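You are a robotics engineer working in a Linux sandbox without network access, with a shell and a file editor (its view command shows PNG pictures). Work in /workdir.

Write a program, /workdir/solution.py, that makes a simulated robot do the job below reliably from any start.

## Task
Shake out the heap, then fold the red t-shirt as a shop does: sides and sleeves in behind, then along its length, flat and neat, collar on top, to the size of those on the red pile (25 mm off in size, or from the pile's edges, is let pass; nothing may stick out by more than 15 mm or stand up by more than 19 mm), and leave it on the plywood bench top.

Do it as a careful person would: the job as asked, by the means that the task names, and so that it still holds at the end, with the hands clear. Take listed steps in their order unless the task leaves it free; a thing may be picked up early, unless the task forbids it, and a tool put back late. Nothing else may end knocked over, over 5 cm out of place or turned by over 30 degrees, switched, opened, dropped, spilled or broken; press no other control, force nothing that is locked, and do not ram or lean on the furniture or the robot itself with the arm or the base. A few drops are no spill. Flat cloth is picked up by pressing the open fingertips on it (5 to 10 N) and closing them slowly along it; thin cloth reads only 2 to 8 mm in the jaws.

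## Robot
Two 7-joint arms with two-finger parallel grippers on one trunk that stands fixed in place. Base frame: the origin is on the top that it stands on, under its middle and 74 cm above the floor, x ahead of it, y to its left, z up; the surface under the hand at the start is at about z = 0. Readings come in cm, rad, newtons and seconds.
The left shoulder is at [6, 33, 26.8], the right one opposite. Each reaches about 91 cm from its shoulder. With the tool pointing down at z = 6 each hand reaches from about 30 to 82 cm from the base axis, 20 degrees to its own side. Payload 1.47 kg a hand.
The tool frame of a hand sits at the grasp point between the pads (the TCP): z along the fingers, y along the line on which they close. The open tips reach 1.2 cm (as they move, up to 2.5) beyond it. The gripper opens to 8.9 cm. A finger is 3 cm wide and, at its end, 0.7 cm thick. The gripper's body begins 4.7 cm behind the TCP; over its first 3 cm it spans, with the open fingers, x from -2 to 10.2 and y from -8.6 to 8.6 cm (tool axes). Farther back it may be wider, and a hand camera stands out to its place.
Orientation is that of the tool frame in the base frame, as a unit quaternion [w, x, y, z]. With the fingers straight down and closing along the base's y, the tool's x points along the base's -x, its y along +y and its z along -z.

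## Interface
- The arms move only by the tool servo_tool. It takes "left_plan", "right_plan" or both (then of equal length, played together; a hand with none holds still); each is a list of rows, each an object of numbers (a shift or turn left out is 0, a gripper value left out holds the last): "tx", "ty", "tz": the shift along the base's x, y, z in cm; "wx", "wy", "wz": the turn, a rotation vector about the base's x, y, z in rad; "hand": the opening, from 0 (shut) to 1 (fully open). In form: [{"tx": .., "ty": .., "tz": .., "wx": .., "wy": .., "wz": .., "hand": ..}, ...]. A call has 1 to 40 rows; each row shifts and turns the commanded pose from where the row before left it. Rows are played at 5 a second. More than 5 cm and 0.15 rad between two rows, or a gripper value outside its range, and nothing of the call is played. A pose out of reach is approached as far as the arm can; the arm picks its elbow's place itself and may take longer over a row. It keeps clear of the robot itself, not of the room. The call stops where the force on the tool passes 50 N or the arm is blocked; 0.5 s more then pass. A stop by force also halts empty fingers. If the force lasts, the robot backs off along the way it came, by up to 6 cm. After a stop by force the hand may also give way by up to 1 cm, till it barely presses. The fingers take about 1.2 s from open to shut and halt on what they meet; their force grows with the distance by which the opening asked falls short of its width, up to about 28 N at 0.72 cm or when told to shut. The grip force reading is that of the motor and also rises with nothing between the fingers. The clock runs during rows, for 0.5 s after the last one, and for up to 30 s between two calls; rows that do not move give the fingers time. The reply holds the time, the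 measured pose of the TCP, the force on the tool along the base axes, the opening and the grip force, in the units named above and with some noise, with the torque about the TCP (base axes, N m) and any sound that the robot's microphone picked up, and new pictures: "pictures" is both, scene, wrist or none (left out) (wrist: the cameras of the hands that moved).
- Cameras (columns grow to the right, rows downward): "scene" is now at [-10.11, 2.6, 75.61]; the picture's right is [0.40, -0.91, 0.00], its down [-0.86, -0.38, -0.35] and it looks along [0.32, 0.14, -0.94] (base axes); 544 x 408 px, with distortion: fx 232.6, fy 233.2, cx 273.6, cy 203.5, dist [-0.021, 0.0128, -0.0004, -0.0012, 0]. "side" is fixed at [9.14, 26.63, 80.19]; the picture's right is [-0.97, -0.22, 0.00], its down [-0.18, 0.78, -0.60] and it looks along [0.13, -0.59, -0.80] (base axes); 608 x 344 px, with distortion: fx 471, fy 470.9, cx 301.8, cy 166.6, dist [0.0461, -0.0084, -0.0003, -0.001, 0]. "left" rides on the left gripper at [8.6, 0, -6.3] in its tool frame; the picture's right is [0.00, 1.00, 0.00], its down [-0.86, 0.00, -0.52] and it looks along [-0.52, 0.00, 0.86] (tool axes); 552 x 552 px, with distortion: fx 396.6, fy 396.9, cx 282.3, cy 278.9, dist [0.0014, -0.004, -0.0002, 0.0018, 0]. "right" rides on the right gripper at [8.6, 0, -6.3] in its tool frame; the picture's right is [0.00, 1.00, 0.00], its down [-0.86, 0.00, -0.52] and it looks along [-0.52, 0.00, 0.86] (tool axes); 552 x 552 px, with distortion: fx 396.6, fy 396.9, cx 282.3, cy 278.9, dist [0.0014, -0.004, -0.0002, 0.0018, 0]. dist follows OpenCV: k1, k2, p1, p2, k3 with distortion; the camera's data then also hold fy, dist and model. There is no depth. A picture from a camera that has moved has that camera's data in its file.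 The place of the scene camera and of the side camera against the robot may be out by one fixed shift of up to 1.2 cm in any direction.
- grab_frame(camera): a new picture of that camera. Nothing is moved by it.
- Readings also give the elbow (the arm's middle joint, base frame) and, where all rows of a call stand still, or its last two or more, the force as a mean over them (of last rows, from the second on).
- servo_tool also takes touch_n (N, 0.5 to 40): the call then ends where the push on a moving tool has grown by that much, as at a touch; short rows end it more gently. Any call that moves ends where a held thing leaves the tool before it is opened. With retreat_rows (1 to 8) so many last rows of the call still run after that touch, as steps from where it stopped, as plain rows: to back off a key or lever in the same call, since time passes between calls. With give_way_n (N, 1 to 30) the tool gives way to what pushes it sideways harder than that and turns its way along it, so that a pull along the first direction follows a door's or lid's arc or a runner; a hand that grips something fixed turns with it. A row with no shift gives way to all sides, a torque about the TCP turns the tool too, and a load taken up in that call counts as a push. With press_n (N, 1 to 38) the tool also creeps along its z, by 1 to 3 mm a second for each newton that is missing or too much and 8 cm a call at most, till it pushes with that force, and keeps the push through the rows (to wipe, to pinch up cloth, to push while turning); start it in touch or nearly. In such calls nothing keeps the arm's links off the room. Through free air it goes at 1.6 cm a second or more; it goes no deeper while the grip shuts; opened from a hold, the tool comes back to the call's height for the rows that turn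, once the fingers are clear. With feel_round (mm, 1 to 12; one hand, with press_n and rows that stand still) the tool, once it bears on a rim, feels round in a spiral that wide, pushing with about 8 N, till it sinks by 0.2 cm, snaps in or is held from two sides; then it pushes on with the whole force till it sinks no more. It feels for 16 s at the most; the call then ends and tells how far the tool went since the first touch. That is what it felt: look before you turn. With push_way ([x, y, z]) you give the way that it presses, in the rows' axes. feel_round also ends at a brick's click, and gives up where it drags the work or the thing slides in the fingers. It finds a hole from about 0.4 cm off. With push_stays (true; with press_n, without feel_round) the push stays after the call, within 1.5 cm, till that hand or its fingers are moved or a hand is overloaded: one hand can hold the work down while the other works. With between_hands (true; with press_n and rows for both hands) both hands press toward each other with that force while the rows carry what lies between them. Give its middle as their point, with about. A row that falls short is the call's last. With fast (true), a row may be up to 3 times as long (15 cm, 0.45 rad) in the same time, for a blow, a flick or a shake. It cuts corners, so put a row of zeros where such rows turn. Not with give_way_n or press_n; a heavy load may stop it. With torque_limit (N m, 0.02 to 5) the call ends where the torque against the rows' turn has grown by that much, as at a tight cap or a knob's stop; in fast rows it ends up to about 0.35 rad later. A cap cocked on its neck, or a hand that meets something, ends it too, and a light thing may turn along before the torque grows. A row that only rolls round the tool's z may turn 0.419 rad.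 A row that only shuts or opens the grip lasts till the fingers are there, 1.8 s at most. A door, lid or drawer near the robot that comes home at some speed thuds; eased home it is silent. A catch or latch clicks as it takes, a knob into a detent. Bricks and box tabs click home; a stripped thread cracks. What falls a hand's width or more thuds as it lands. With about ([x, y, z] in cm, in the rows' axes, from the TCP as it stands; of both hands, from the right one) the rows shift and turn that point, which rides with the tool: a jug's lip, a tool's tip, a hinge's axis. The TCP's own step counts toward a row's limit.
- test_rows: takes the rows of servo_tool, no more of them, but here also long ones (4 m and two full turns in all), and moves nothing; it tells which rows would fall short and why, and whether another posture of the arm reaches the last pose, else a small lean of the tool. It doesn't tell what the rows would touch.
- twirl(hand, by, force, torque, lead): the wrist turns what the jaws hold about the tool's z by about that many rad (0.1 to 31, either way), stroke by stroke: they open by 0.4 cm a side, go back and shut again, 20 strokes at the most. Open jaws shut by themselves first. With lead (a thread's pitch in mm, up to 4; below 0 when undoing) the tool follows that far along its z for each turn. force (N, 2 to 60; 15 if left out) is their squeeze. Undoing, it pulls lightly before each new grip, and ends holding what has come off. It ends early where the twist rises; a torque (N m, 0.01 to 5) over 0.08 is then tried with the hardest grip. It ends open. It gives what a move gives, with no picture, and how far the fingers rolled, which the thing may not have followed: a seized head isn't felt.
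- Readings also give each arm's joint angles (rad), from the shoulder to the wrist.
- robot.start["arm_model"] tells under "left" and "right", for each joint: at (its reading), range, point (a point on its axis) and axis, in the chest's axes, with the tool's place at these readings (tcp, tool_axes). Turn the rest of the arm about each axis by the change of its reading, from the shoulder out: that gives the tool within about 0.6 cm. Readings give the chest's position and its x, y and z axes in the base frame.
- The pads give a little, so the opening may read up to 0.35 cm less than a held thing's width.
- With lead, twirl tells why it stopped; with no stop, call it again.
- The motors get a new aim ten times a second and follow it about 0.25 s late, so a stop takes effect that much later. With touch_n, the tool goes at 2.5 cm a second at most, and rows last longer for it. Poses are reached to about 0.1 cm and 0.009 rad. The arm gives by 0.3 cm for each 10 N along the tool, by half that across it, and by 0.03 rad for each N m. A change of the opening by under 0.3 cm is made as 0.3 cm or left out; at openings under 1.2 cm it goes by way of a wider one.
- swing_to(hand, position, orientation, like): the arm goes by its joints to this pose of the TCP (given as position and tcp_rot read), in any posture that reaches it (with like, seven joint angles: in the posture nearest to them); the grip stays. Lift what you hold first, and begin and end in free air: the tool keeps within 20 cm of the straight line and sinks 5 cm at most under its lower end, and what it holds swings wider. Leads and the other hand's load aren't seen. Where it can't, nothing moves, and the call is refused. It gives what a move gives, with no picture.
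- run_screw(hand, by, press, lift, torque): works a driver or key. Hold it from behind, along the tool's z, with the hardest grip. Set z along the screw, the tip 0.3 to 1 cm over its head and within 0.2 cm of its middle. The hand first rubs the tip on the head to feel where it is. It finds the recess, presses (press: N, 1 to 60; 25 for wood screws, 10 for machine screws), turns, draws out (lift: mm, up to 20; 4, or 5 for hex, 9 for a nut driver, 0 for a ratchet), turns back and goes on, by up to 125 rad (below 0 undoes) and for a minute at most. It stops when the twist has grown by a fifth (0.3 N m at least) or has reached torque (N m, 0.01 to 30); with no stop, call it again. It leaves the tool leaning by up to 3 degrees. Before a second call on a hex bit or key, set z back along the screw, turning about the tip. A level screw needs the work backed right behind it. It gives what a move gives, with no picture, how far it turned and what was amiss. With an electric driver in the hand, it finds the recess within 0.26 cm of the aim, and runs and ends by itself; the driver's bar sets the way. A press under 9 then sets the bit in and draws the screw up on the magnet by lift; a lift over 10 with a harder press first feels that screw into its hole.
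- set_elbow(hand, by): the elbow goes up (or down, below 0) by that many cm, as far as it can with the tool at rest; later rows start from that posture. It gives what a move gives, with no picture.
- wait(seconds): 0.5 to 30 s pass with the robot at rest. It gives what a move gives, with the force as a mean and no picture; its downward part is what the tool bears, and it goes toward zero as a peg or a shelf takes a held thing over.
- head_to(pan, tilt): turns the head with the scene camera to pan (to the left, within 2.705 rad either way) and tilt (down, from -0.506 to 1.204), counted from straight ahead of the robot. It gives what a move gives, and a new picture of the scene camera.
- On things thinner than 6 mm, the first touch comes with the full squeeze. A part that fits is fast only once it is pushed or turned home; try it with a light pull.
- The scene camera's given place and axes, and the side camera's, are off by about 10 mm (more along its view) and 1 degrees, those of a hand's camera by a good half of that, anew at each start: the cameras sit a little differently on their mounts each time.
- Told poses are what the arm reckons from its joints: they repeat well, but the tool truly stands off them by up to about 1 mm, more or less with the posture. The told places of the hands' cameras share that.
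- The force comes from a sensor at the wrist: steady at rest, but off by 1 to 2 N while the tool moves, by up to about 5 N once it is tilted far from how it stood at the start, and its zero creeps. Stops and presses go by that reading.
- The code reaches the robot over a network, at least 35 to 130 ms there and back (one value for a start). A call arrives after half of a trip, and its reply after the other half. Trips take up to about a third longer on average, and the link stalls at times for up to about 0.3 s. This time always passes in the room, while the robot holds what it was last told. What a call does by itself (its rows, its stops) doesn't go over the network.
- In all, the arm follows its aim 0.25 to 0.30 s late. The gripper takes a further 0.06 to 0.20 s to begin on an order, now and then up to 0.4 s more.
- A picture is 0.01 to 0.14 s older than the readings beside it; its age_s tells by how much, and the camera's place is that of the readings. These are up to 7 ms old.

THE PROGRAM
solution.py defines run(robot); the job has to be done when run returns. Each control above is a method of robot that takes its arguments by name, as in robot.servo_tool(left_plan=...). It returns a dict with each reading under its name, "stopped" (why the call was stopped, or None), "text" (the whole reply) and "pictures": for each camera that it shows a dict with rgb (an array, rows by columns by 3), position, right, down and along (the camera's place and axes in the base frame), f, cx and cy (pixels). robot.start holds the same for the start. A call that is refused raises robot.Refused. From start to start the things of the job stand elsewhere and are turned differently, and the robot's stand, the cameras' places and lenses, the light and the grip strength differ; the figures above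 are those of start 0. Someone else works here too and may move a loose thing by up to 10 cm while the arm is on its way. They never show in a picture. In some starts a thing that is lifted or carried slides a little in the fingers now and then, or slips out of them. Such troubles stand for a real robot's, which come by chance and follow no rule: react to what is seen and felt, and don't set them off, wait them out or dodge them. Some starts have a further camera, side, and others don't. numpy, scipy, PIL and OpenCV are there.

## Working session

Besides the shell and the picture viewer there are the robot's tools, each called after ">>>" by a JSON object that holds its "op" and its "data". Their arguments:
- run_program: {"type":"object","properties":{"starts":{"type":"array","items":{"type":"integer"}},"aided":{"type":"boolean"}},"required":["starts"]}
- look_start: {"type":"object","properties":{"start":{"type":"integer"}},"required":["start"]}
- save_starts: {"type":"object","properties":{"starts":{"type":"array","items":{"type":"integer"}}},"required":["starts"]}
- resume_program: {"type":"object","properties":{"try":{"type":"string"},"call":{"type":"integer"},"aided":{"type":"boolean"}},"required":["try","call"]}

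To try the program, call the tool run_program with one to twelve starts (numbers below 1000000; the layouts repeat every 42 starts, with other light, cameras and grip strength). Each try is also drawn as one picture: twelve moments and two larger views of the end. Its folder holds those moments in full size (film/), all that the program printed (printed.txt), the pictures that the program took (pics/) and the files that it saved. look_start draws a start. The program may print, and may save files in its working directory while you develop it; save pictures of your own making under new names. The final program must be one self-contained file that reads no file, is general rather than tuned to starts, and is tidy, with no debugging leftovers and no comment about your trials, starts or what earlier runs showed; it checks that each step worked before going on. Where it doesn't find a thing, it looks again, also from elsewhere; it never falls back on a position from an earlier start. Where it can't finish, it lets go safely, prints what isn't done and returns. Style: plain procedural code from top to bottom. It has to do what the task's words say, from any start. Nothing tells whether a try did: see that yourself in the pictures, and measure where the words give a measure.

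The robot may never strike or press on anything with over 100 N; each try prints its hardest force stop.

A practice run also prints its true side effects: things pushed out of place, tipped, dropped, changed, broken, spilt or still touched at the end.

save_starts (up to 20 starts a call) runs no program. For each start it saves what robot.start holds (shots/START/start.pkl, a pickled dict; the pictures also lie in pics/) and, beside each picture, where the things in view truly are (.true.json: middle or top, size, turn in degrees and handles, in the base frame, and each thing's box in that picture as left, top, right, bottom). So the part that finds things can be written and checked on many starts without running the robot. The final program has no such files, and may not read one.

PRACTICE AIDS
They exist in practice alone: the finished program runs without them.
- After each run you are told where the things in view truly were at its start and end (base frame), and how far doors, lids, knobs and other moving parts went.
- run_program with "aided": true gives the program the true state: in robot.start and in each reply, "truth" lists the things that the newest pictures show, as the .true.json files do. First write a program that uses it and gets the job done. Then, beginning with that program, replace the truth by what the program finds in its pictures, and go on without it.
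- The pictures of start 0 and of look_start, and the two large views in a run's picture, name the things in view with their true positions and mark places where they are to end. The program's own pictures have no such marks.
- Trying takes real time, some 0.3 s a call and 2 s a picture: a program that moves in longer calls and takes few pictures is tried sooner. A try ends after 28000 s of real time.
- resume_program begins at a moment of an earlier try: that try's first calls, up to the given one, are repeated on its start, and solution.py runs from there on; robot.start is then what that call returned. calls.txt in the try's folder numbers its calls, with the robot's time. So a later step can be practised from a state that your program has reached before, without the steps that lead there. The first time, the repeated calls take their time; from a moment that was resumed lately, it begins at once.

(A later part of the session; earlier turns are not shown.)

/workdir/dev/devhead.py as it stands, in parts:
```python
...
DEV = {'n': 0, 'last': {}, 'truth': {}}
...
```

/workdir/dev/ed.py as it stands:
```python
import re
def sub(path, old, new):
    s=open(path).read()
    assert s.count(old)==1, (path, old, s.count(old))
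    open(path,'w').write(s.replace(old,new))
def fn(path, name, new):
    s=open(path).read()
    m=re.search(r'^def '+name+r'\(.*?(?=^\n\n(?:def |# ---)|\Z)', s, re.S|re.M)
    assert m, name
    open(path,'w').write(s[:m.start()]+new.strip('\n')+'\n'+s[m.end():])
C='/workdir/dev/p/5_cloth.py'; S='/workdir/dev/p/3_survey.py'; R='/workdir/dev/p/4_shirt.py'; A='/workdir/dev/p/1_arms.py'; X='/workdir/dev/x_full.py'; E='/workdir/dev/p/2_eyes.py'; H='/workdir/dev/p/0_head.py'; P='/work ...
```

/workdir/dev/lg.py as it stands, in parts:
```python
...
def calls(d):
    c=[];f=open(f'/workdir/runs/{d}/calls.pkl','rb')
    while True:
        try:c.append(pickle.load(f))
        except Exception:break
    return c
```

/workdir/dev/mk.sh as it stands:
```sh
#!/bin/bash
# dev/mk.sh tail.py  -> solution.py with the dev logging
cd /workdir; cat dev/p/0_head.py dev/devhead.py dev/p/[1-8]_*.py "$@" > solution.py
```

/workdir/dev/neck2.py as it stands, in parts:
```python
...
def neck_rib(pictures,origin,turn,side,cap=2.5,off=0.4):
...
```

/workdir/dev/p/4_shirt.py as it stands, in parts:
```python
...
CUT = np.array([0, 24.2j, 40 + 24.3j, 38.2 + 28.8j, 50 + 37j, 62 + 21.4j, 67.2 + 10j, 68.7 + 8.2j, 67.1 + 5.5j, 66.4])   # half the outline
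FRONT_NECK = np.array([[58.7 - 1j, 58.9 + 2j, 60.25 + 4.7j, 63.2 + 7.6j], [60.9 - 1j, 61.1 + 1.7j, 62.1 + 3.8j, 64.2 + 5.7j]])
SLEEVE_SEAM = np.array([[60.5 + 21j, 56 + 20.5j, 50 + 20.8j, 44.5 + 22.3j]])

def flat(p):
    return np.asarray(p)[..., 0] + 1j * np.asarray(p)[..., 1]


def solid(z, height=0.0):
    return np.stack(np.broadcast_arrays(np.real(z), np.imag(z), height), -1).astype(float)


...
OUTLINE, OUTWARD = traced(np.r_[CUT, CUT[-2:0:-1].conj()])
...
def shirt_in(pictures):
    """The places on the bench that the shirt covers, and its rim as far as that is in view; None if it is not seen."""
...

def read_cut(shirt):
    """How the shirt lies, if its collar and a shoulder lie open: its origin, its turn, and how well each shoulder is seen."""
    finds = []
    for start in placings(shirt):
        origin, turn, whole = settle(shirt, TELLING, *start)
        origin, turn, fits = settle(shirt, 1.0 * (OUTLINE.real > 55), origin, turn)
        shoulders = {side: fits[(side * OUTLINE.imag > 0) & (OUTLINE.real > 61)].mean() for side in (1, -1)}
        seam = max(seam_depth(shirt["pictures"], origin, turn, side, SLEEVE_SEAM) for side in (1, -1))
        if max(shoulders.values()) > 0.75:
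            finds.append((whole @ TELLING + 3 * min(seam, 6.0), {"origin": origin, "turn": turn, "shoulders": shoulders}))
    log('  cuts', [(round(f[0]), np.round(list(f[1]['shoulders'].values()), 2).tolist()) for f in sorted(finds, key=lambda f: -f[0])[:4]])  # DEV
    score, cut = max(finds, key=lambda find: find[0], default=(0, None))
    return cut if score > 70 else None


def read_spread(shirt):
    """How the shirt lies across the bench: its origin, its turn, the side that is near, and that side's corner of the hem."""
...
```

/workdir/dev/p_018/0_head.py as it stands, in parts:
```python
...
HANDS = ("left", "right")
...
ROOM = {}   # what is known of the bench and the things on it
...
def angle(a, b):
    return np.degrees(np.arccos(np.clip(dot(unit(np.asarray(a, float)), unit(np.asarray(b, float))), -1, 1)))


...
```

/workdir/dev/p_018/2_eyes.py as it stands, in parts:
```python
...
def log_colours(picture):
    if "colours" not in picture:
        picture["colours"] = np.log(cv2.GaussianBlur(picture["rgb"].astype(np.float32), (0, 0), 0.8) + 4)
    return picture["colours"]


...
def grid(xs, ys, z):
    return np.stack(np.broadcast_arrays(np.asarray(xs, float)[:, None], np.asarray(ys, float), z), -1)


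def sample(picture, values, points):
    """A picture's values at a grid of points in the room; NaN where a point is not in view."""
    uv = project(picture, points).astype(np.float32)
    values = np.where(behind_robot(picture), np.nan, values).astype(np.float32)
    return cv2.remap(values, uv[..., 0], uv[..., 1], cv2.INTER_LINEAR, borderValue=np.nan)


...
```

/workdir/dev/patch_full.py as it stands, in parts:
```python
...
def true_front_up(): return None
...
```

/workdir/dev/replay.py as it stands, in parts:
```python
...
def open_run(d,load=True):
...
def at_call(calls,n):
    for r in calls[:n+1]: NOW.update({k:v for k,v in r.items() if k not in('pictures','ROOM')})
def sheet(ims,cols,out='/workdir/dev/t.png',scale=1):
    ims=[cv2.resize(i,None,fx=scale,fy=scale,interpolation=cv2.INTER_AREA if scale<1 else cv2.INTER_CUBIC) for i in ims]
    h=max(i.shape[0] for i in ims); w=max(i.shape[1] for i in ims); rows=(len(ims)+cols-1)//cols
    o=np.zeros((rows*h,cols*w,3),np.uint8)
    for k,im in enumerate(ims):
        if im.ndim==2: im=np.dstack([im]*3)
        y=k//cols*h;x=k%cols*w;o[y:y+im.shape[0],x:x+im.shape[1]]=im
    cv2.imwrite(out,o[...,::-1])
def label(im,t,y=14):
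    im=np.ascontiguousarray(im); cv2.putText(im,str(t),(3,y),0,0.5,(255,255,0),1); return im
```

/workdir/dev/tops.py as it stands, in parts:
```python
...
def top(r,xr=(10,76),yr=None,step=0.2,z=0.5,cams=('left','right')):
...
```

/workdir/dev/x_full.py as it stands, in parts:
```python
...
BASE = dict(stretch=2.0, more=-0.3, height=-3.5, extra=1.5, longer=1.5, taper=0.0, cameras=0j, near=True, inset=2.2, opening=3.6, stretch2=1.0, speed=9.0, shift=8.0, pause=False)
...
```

```bash
cd /workdir; export OPENBLAS_NUM_THREADS=1; python3 - <<'E'
exec(open('dev/ed.py').read())
sub(R,'''FRONT_NECK = np.array([[58.7 - 1j, 58.9 + 2j, 60.25 + 4.7j, 63.2 + 7.6j], [60.9 - 1j, 61.1 + 1.7j, 62.1 + 3.8j, 64.2 + 5.7j]])
''','''NECK_RIB = np.array([[65.6 + 9j, 63.6 + 8.1j, 61.7 + 6.5j, 60.2 + 4.5j], [65.6 + 6.6j, 64.2 + 5.9j, 62.9 + 4.7j, 62 + 3.2j]])   # on the front only
''')
sub(R,'''def read_cut(shirt):''','''def neck_rib(pictures, origin, turn, side):
    """How clearly both edges of the front's neck rib are seen on one side: how much darker than their surroundings, in percent."""
    seams = np.array([np.interp(np.linspace(0, 3, 22), range(4), seam.real + 1j * side * seam.imag) for seam in NECK_RIB])
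    shifts = flat(grid(np.arange(-1.6, 1.7, 0.13), np.arange(-1.6, 1.7, 0.13), 0)).reshape(-1, 1)
    depths = [0.0]
    for picture, twist in product(pictures, np.exp(1j * np.radians([-14, -7, 0, 7, 14]))):
        lines = seams.mean() + (seams - seams.mean()) * twist
        beside = 0.4j * np.exp(1j * np.angle(np.gradient(lines, axis=1))).ravel()
        left, on, right = (sample(picture, log_colours(picture)[..., 0], solid(origin + turn * (lines.ravel() + shifts + k * beside), 0.5)) for k in (-1, 0, 1))
        dips = np.clip(np.nan_to_num(100 * ((left + right) / 2 - on), nan=-1.0), -4.0, 4.0)
        depths.append(dips.reshape(len(shifts), 2, -1).mean(-1).min(1).max())
    return max(depths)


def read_cut(shirt):''')
E
dev/mk.sh dev/x_full.py
cat > dev/spreads.py <<'E'
"""python3 dev/spreads.py '017_start0:68 ...'"""
import sys
_args=sys.argv[1].split(); sys.argv=sys.argv[:1]; __name__='x'
exec(open('/workdir/dev/tops.py').read())
DEV['var']=dict(BASE)
ims=[]
for a in _args:
    d,ns=a.split(':'); calls=open_run(d)
    for n in map(int,ns.split(',')):
        while not calls[n]['pictures']: n-=1
        r=calls[n]; at_call(calls,n); ps=[p for c,p in r['pictures'].items() if c in HANDS]
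        sh=shirt_in(ps); yr=(46,-46) if ROOM['middle']>-8 else (ROOM['middle']+46,ROOM['middle']-46); xr=(8,74); st=0.16
        im=top(r,xr,yr,st); px=lambda z:(int((yr[0]-z.imag)/st),int((xr[1]-z.real)/st))
        print(d,n,end=' ')
        try:
            cut=read_spread(sh)
            for z in cut['origin']+cut['turn']*OUTLINE: cv2.circle(im,px(z),1,(255,255,0),-1)
            for k in('shoulder','hem'): cv2.circle(im,px(cut[k]),8,(0,255,0),1)
            DEV['truth']={'red t-shirt':r['T']} if r['T'] else {}
            print('     rib',round(neck_rib(ps,cut['origin'],cut['turn'],cut['side']),1),true_front_up(),'top',r['T'] and r['T']['top_z'])
        except Mishap as m: print('    ',m)
        ims.append(label(im,f'{d} #{n}'))
sheet(ims,3)
E
python3 dev/spreads.py '017_start0:68 017_start1:69 017_start13:55,62 017_start17:54,61 017_start2:53 017_start3:81 022_start2:5'
```

```text
017_start0 68   spread (47.4-34.8j) 83.7 fits 0.92 hem [18.3-21.4j 28.3-25.4j  7.3+20.j   0.4 +0.9j] length 58.4
     rib 1.3 True top 4.2
017_start1 69   spread (56.1-38.6j) 105.9 fits 0.93 hem [26.6-36.2j 37.1-37.7j  6. +18.j   0.1 +1.j ] length 59.5
     rib 0.9 False top 3.7
017_start13 55   spread (50.3-41.5j) 86.3 fits 0.99 hem [27.9-33.5j 38.5-35.3j  5.4+12.2j  0.1 +1.j ] length 60.0
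     rib 1.2 False top 5.1
017_start13 62   spread (52.7-36.2j) 89.8 fits 0.99 hem [31.7-29.9j 42. -32.8j  3.3+10.7j  0.2 +1.j ] length 62.2
     rib 2.5 True top 3.8
017_start17 54   spread (76.5-29.2j) 111.6 fits 0.87 hem [49.1-33.8j 59.7-33.1j  2.5+17.j  -0.5 +0.9j] length 63.0
     rib 1.6 False top 4.4
017_start17 61   spread (56.6-34.2j) 92.4 fits 0.86 hem [51. -32.5j 61.9-32.6j  1.4 -5.3j -0.8 +0.7j] length 66.9
     rib 1.2 False top 3.7
017_start2 53   spread (48.2-40j) 86.5 fits 0.99 hem [32.2-39.3j 43. -38.3j  1.4 +5.3j -0.1 +1.j ] length 64.6
     rib 2.5 True top 4.9
017_start3 81   spread (39.9-38j) 81.5 fits 0.96 hem [19.8-22.9j 29.7-27.2j  9.1+11.7j  0.2 +1.j ] length 56.3
     rib 1.2 True top 7.5
022_start2 5   spread (50.4-34.3j) 84.9 fits 0.99 hem [30.2-32.4j 41. -33.5j -0.1 +9.4j  0.1 +1.j ] length 65.6
     rib 0.6 False top 2.9
```

View /workdir/dev/t.png

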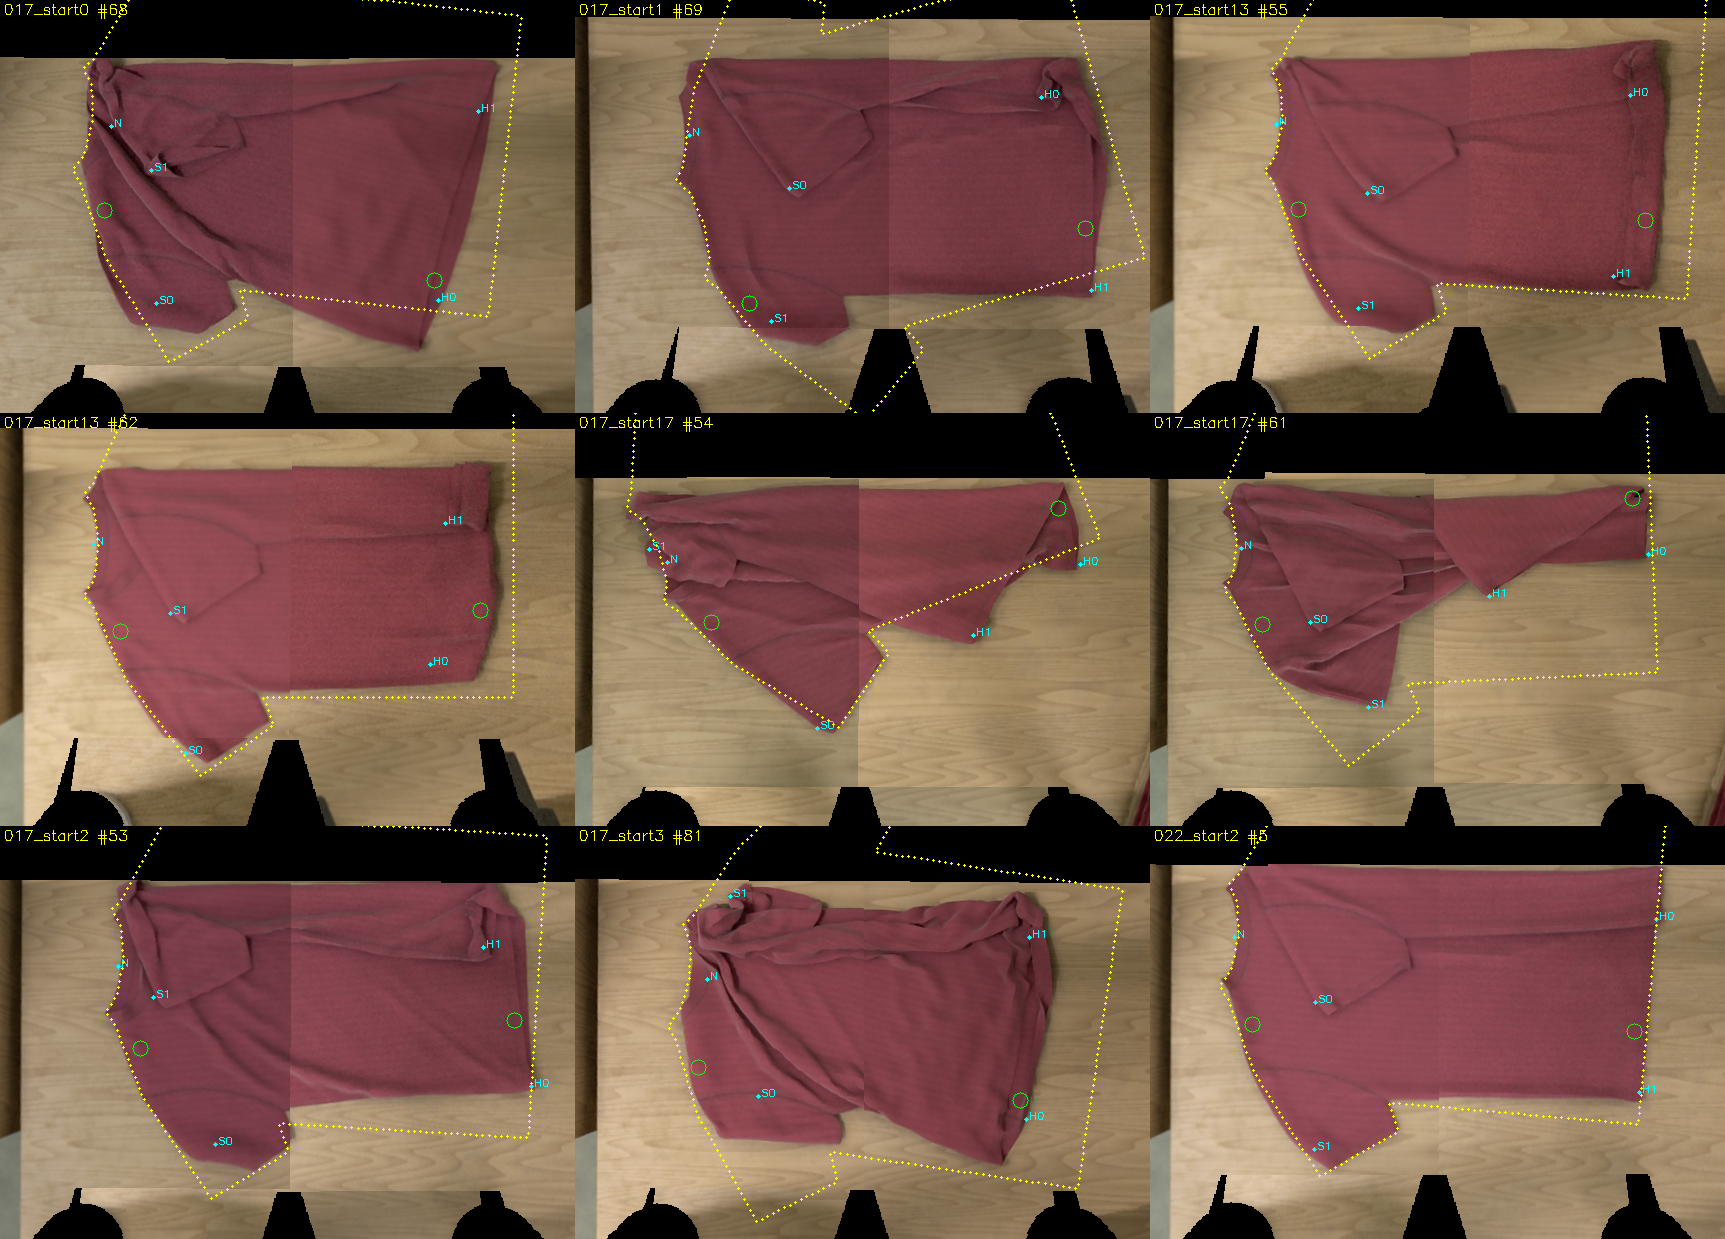

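```bash
cd /workdir; export OPENBLAS_NUM_THREADS=1; cat > dev/seq.py <<'E'
"""python3 dev/seq.py '017_start0:53-68 ...' : every scene/wrist picture in a range of calls; look_down as top views"""
import sys
_args=sys.argv[1].split(); sys.argv=sys.argv[:1]; __name__='x'
exec(open('/workdir/dev/tops.py').read())
ims=[]; W=int(os.environ.get('W',380))
for a in _args:
    d,ns=a.split(':'); calls=open_run(d); a,b=map(int,ns.split('-'))
    for r in calls[a:b+1]:
        at_call(calls,r['n']); P=r['pictures']
        if not P: continue
        if 'look_down' in r['tag']: im=top(r,(6,74),None,0.2)
        elif 'look_at' in r['tag']: im=next(iter(P.values()))['rgb']
        elif 'scene' in P: im=P['scene']['rgb'][:,60:-60]
        else: continue
        im=cv2.resize(im,None,fx=W/max(im.shape),fy=W/max(im.shape),interpolation=cv2.INTER_AREA)
        ims.append(label(im,f"{d[4:]} #{r['n']} {r['tag'].split()[1][:24]}"))
sheet(ims,int(os.environ.get('COLS',5)))
E
python3 dev/seq.py '017_start0:53-68 017_start3:66-81 017_start17:37-54 017_start13:38-55'; for s in 0 3 17 13; do grep -E "shoulders|  length" runs/017_start$s/log.txt | tail -4; done
```

```text
  shoulders [(6.8, 0), (7.8, 0), (0.1, 0), (-0.7, 0)] {1: np.float64(0.880748954171888), -1: np.float64(0.9972271318031248)}
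  length 33.4
  length 63.5
  length fold left [43.7 +1.6j 42.6+24.5j] 53.9 26.0
  length 78.7
  shoulders [(8.5, 0), (15.4, 0), (0.2, 0), (-0.6, 0)] {1: np.float64(0.8763987286191335), -1: np.float64(0.8268135801568317)}
  length 37.4
  length 54.7
  length 70.0
  shoulders [(19.0, 0), (19.9, 0), (0.3, 0), (-0.9, 0)] {1: np.float64(0.8577074514233463), -1: np.float64(0.09489308577567086)}
  length 31.8
  length 64.2
  shoulders [(7.3, 0), (7.1, 0), (0.2, 0), (-0.7, 0)] {1: np.float64(0.8997463668144372), -1: np.float64(0.9130778960421813)}
  length 37.1
  length 57.5
  length fold left [42.8 -2.1j 43.1+14.9j] 50.7 20.0
```

View /workdir/dev/t.png

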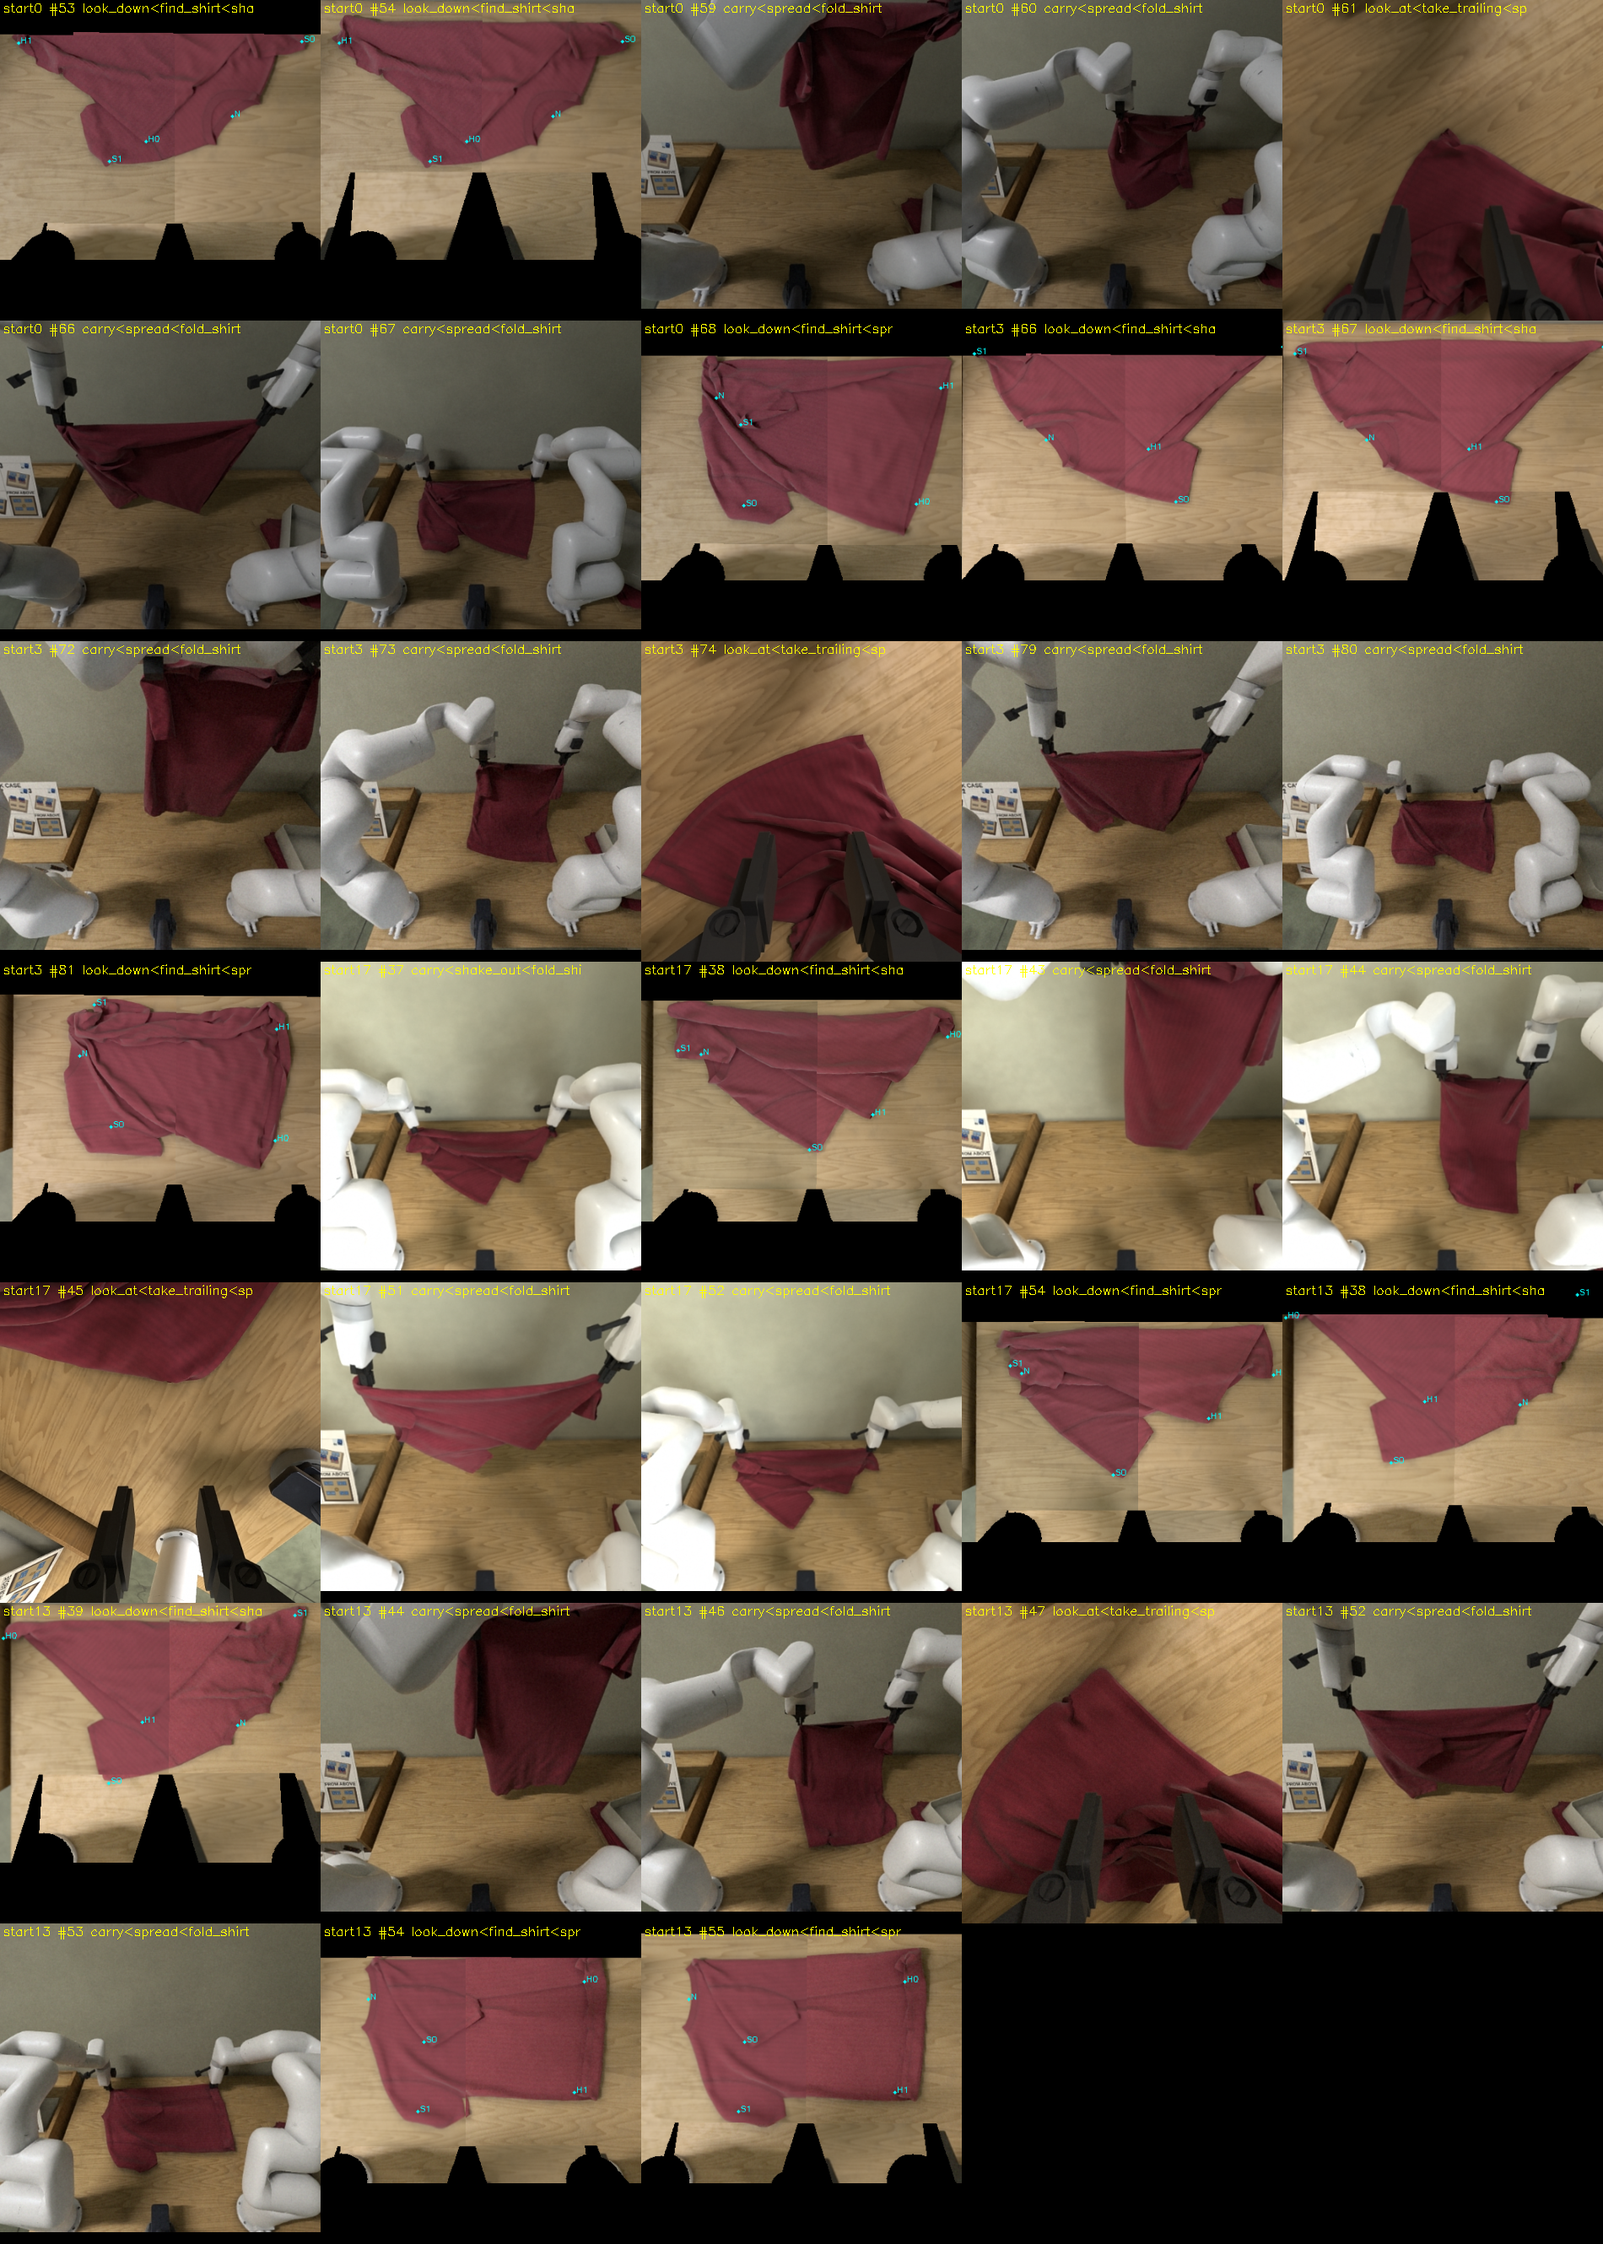

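```bash
cd /workdir; export OPENBLAS_NUM_THREADS=1; python3 - <<'E'
import pickle,glob,numpy as np
from scipy.spatial.transform import Rotation
def load(d):
    out=[]
    with open(d+'/calls.pkl','rb') as f:
        while True:
            try: out.append(pickle.load(f))
            except EOFError: return out
for d in ['017_start0','017_start3','017_start1','017_start13','017_start2','017_start11','017_start23']:
    C=load('runs/'+d); print(d)
    for c in C:
        if 'spread' in c['tag'] and ('carry' in c['tag'] or 'press_n' in (c['args'] or {}) or 'touch_n' in (c['args'] or {})):
            o=f"  #{c['n']} {c['tag'].split()[1][:26]:26}"
            for h in('left','right'):
                R=Rotation.from_quat(np.roll(c[h+'_tcp_rot'],-1)).as_matrix()
                o+=f" | {h[0]} {np.round(c[h+'_position'])} jaw {np.degrees(np.arctan2(R[1,1],R[0,1])):5.0f} z{R[2,1]:4.1f} fing {np.round(R[:,2],1)} w{c[h+'_grip_width']}"
            print(o)
E
```

```text
017_start0
  #56 pinch<spread<fold_shirt    | l [37. -4.  3.] jaw   -70 z 0.0 fing [ 0. -0. -1.] w0.41 | r [ 62. -26.   3.] jaw   -50 z 0.0 fing [ 0.  0. -1.] w0.6
  #58 draw_taut<spread<fold_shir | l [38. -0. 74.] jaw   -90 z-0.0 fing [ 1.   0.  -0.2] w0.41 | r [ 39. -34.  75.] jaw   -75 z-0.0 fing [ 0.8  0.2 -0.6] w0.53
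  #59 carry<spread<fold_shirt    | l [39. -1. 75.] jaw   -90 z 0.0 fing [ 1.  -0.  -0.2] w0.41 | r [ 40. -35.  75.] jaw   -66 z-0.8 fing [ 0.5  0.8 -0.4] w0.48
  #60 carry<spread<fold_shirt    | l [54. -1. 39.] jaw   -90 z-0.0 fing [ 0.3  0.  -0.9] w0.41 | r [ 55. -33.  39.] jaw   -90 z-0.0 fing [-0.  0. -1.] w0.48
  #63 pinch<take_trailing<spread | l [54. -0. 39.] jaw   -90 z-0.0 fing [ 0.3  0.  -0.9] w0.36 | r [ 35. -11.   3.] jaw   -61 z 0.0 fing [-0.2 -0.1 -1. ] w0.31
  #65 draw_taut<spread<fold_shir | l [39. 31. 64.] jaw   -18 z 0.2 fing [ 0.3  0.3 -0.9] w0.36 | r [ 39. -32.  64.] jaw   -16 z 0.2 fing [ 0.2  0.2 -0.9] w0.29
  #66 carry<spread<fold_shirt    | l [42. 29. 53.] jaw     0 z 0.0 fing [ 0.   0.2 -1. ] w0.36 | r [ 42. -33.  53.] jaw    -0 z 0.0 fing [ 0.   0.2 -1. ] w0.29
  #67 carry<spread<fold_shirt    | l [63. 30.  4.] jaw    -0 z-0.0 fing [-0. -0. -1.] w0.41 | r [ 63. -33.   4.] jaw    -0 z-0.0 fing [-0. -0. -1.] w0.31
017_start3
  #69 pinch<spread<fold_shirt    | l [54. 30.  3.] jaw  -150 z-0.0 fing [ 0. -0. -1.] w0.36 | r [33.  3.  3.] jaw  -110 z-0.0 fing [ 0.  0. -1.] w0.48
  #71 draw_taut<spread<fold_shir | l [39.  2. 75.] jaw  -105 z 0.0 fing [ 0.9 -0.2 -0.4] w0.36 | r [ 39. -34.  75.] jaw  -122 z 0.5 fing [ 0.6 -0.6 -0.4] w0.44
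  #72 carry<spread<fold_shirt    | l [39.  1. 75.] jaw   -90 z 0.0 fing [ 0.9 -0.  -0.4] w0.36 | r [ 40. -33.  75.] jaw  -113 z 0.8 fing [ 0.5 -0.8 -0.4] w0.4
  #73 carry<spread<fold_shirt    | l [54. -0. 39.] jaw   -90 z-0.0 fing [ 0.3  0.  -0.9] w0.36 | r [ 55. -37.  39.] jaw   -90 z 0.0 fing [-0. -0. -1.] w0.4
  #76 pinch<take_trailing<spread | l [54. -0. 39.] jaw   -90 z-0.0 fing [ 0.3  0.  -0.9] w0.36 | r [31.  1.  3.] jaw    75 z 0.0 fing [-0.2  0.1 -1. ] w0.36
  #78 draw_taut<spread<fold_shir | l [39. 27. 64.] jaw   -18 z 0.2 fing [ 0.3  0.3 -0.9] w0.36 | r [ 39. -28.  64.] jaw    -2 z 0.2 fing [ 0.2  0.4 -0.9] w0.29
  #79 carry<spread<fold_shirt    | l [42. 25. 53.] jaw     0 z-0.0 fing [-0.   0.2 -1. ] w0.36 | r [ 42. -29.  53.] jaw     0 z 0.0 fing [ 0.   0.2 -1. ] w0.29
  #80 carry<spread<fold_shirt    | l [63. 25.  4.] jaw     0 z-0.0 fing [-0. -0. -1.] w0.36 | r [ 63. -28.   4.] jaw     0 z-0.0 fing [-0. -0. -1.] w0.29
017_start1
  #56 pinch<spread<fold_shirt    | l [32. -9.  3.] jaw   -70 z 0.0 fing [ 0.  0. -1.] w0.39 | r [ 58. -29.   3.] jaw   -20 z 0.0 fing [ 0. -0. -1.] w0.36
  #58 draw_taut<spread<fold_shir | l [38.  0. 74.] jaw   -90 z 0.0 fing [ 1.  -0.  -0.2] w0.31 | r [ 39. -34.  75.] jaw   -75 z-0.0 fing [ 0.8  0.2 -0.6] w0.36
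  #59 carry<spread<fold_shirt    | l [39. -0. 75.] jaw   -90 z-0.0 fing [ 1.   0.  -0.2] w0.28 | r [ 40. -36.  75.] jaw   -44 z-0.5 fing [ 0.5  0.8 -0.4] w0.36
  #60 carry<spread<fold_shirt    | l [54. -0. 39.] jaw   -90 z 0.0 fing [ 0.3 -0.  -0.9] w0.28 | r [ 55. -34.  40.] jaw   -90 z-0.0 fing [ 0.  0. -1.] w0.36
  #63 pinch<take_trailing<spread | l [54. -0. 39.] jaw   -90 z 0.0 fing [ 0.3 -0.  -0.9] w0.28 | r [24. -8.  3.] jaw    75 z 0.0 fing [-0.2  0.1 -1. ] w0.45
  #65 draw_taut<spread<fold_shir | l [39. 30. 64.] jaw   -17 z 0.2 fing [ 0.3  0.3 -0.9] w0.2 | r [ 39. -32.  64.] jaw    -3 z 0.2 fing [ 0.2  0.4 -0.9] w0.45
  #66 carry<spread<fold_shirt    | l [42. 28. 54.] jaw    -0 z 0.0 fing [ 0.   0.2 -1. ] w0.2 | r [ 42. -32.  54.] jaw     0 z 0.0 fing [ 0.   0.2 -1. ] w0.45
  #67 carry<spread<fold_shirt    | l [63. 29.  4.] jaw    -0 z-0.0 fing [-0. -0. -1.] w0.2 | r [ 63. -32.   4.] jaw    -0 z-0.0 fing [-0.  0. -1.] w0.45
017_start13
  #41 pinch<spread<fold_shirt    | l [37. -7.  3.] jaw   -70 z 0.0 fing [ 0. -0. -1.] w0.49 | r [ 60. -30.   3.] jaw   -20 z 0.0 fing [ 0. -0. -1.] w0.4
  #43 draw_taut<spread<fold_shir | l [38.  2. 74.] jaw   -90 z-0.0 fing [ 1.  -0.  -0.2] w0.4 | r [ 39. -36.  75.] jaw   -74 z-0.0 fing [ 0.8  0.2 -0.6] w0.4
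  #44 carry<spread<fold_shirt    | l [39.  1. 75.] jaw   -90 z 0.0 fing [ 1.   0.  -0.2] w0.4 | r [ 39. -37.  75.] jaw   -59 z-0.5 fing [ 0.6  0.6 -0.4] w0.4
  #45 carry<spread<fold_shirt    | l [39.  1. 74.] jaw   -90 z 0.0 fing [ 1.   0.  -0.2] w0.4 | r [ 40. -37.  75.] jaw   -59 z-0.5 fing [ 0.6  0.6 -0.4] w0.4
  #46 carry<spread<fold_shirt    | l [54. -0. 39.] jaw   -90 z-0.0 fing [ 0.3  0.  -0.9] w0.36 | r [ 55. -37.  40.] jaw   -90 z-0.0 fing [ 0.  0. -1.] w0.36
  #49 pinch<take_trailing<spread | l [54. -0. 39.] jaw   -90 z-0.0 fing [ 0.3  0.  -0.9] w0.33 | r [ 23. -10.   3.] jaw    90 z 0.0 fing [-0.2  0.  -1. ] w0.63
  #51 draw_taut<spread<fold_shir | l [39. 28. 64.] jaw   -18 z 0.2 fing [ 0.3  0.3 -0.9] w0.2 | r [ 39. -30.  64.] jaw    -2 z 0.2 fing [ 0.2  0.4 -0.9] w0.53
  #52 carry<spread<fold_shirt    | l [42. 26. 54.] jaw     0 z 0.0 fing [ 0.   0.2 -1. ] w0.2 | r [ 43. -30.  53.] jaw    -0 z 0.0 fing [ 0.   0.2 -1. ] w0.53
  #53 carry<spread<fold_shirt    | l [63. 27.  4.] jaw    -0 z-0.0 fing [-0.  0. -1.] w0.2 | r [ 63. -30.   4.] jaw    -0 z-0.0 fing [-0. -0. -1.] w0.53
017_start2
  #41 pinch<spread<fold_shirt    | l [56. 32.  3.] jaw  -140 z-0.0 fing [ 0.  0. -1.] w0.79 | r [34.  7.  3.] jaw  -110 z-0.0 fing [ 0.  0. -1.] w0.31
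  #43 draw_taut<spread<fold_shir | l [39.  1. 74.] jaw  -106 z-0.0 fing [ 0.9 -0.2 -0.4] w0.67 | r [ 39. -33.  75.] jaw  -122 z 0.5 fing [ 0.6 -0.6 -0.4] w0.31
  #44 carry<spread<fold_shirt    | l [39.  1. 75.] jaw  -105 z 0.0 fing [ 0.9 -0.2 -0.4] w0.65 | r [ 40. -32.  75.] jaw  -136 z 0.5 fing [ 0.5 -0.8 -0.4] w0.31
  #45 carry<spread<fold_shirt    | l [54. -0. 39.] jaw   -90 z 0.0 fing [ 0.3  0.  -0.9] w0.6 | r [ 55. -35.  39.] jaw   -90 z 0.0 fing [ 0. -0. -1.] w0.31
  #48 pinch<take_trailing<spread | l [54. -0. 39.] jaw   -90 z 0.0 fing [ 0.3  0.  -0.9] w0.53 | r [ 25. -10.   3.] jaw    75 z 0.0 fing [-0.2  0.1 -1. ] w0.36
  #50 draw_taut<spread<fold_shir | l [39. 28. 64.] jaw   -17 z 0.2 fing [ 0.3  0.3 -0.9] w0.48 | r [ 39. -30.  64.] jaw    -2 z 0.2 fing [ 0.2  0.4 -0.9] w0.36
  #51 carry<spread<fold_shirt    | l [42. 26. 53.] jaw     0 z 0.0 fing [ 0.   0.2 -1. ] w0.48 | r [ 42. -30.  54.] jaw     0 z 0.0 fing [ 0.   0.2 -1. ] w0.36
  #52 carry<spread<fold_shirt    | l [63. 27.  4.] jaw    -0 z-0.0 fing [-0. -0. -1.] w0.48 | r [ 63. -30.   4.] jaw    -0 z-0.0 fing [-0.  0. -1.] w0.36
017_start11
  #40 pinch<spread<fold_shirt    | l [54. 32.  3.] jaw  -160 z-0.0 fing [ 0. -0. -1.] w0.46 | r [31.  8.  3.] jaw  -110 z-0.0 fing [ 0.  0. -1.] w0.49
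  #42 draw_taut<spread<fold_shir | l [39. 36. 75.] jaw  -106 z 0.0 fing [ 0.8 -0.2 -0.6] w0.42 | r [38. -2. 74.] jaw   -90 z-0.0 fing [ 1.  -0.  -0.2] w0.49
  #43 carry<spread<fold_shirt    | l [39. 37. 75.] jaw  -121 z 0.5 fing [ 0.6 -0.6 -0.4] w0.42 | r [39. -1. 74.] jaw   -90 z 0.0 fing [ 1.  -0.  -0.2] w0.49
  #44 carry<spread<fold_shirt    | l [39. 37. 75.] jaw  -121 z 0.5 fing [ 0.6 -0.6 -0.4] w0.42 | r [39. -1. 75.] jaw   -90 z 0.0 fing [ 1.  -0.  -0.2] w0.49
  #45 carry<spread<fold_shirt    | l [55. 37. 40.] jaw   -90 z-0.0 fing [ 0. -0. -1.] w0.42 | r [54.  1. 39.] jaw   -90 z 0.0 fing [ 0.3 -0.  -0.9] w0.46
  #48 pinch<take_trailing<spread | l [30. 13.  3.] jaw  -105 z-0.0 fing [-0.2  0.1 -1. ] w0.34 | r [54.  0. 39.] jaw   -90 z 0.0 fing [ 0.3 -0.  -0.9] w0.46
  #50 draw_taut<spread<fold_shir | l [39. 37. 64.] jaw  -164 z-0.2 fing [ 0.2 -0.2 -0.9] w0.27 | r [ 39. -35.  64.] jaw  -163 z-0.2 fing [ 0.3 -0.3 -0.9] w0.0
017_start23
  #40 pinch<spread<fold_shirt    | l [ 23. -42.   3.] jaw   150 z-0.0 fing [-0.2 -0.3 -0.9] w0.44 | r [ 43. -67.   3.] jaw   -20 z 0.0 fing [ 0.  0. -1.] w0.36
  #42 draw_taut<spread<fold_shir | l [40. -4. 74.] jaw   120 z-0.9 fing [ 0.5 -0.8 -0.4] w0.41 | r [ 39. -40.  75.] jaw   -58 z-0.4 fing [ 0.6  0.6 -0.4] w0.36
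  #43 carry<spread<fold_shirt    | l [39. -6. 75.] jaw  -120 z 0.0 fing [ 0.8 -0.5 -0.4] w0.41 | r [ 39. -39.  75.] jaw   -59 z-0.5 fing [ 0.6  0.6 -0.4] w0.36
  #44 carry<spread<fold_shirt    | l [53. -8. 39.] jaw   -90 z-0.0 fing [ 0.6 -0.  -0.8] w0.36 | r [ 55. -39.  39.] jaw   -90 z 0.0 fing [ 0. -0. -1.] w0.36
  #49 pinch<take_trailing<spread | l [ 33. -39.   3.] jaw   150 z-0.0 fing [-0.2 -0.4 -0.9] w0.24 | r [ 55. -39.  39.] jaw   -90 z 0.0 fing [ 0. -0. -1.] w0.36
  #51 draw_taut<spread<fold_shir | l [39. -7. 63.] jaw  -165 z 0.0 fing [ 0.2 -0.8 -0.6] w0.0 | r [ 40. -66.  63.] jaw   180 z-0.0 fing [-0.  -0.8 -0.6] w0.36
  #52 carry<spread<fold_shirt    | l [42. -7. 53.] jaw   180 z 0.0 fing [-0.  -0.4 -0.9] w0.0 | r [ 43. -65.  53.] jaw   180 z-0.0 fing [ 0.  -0.4 -0.9] w0.36
```

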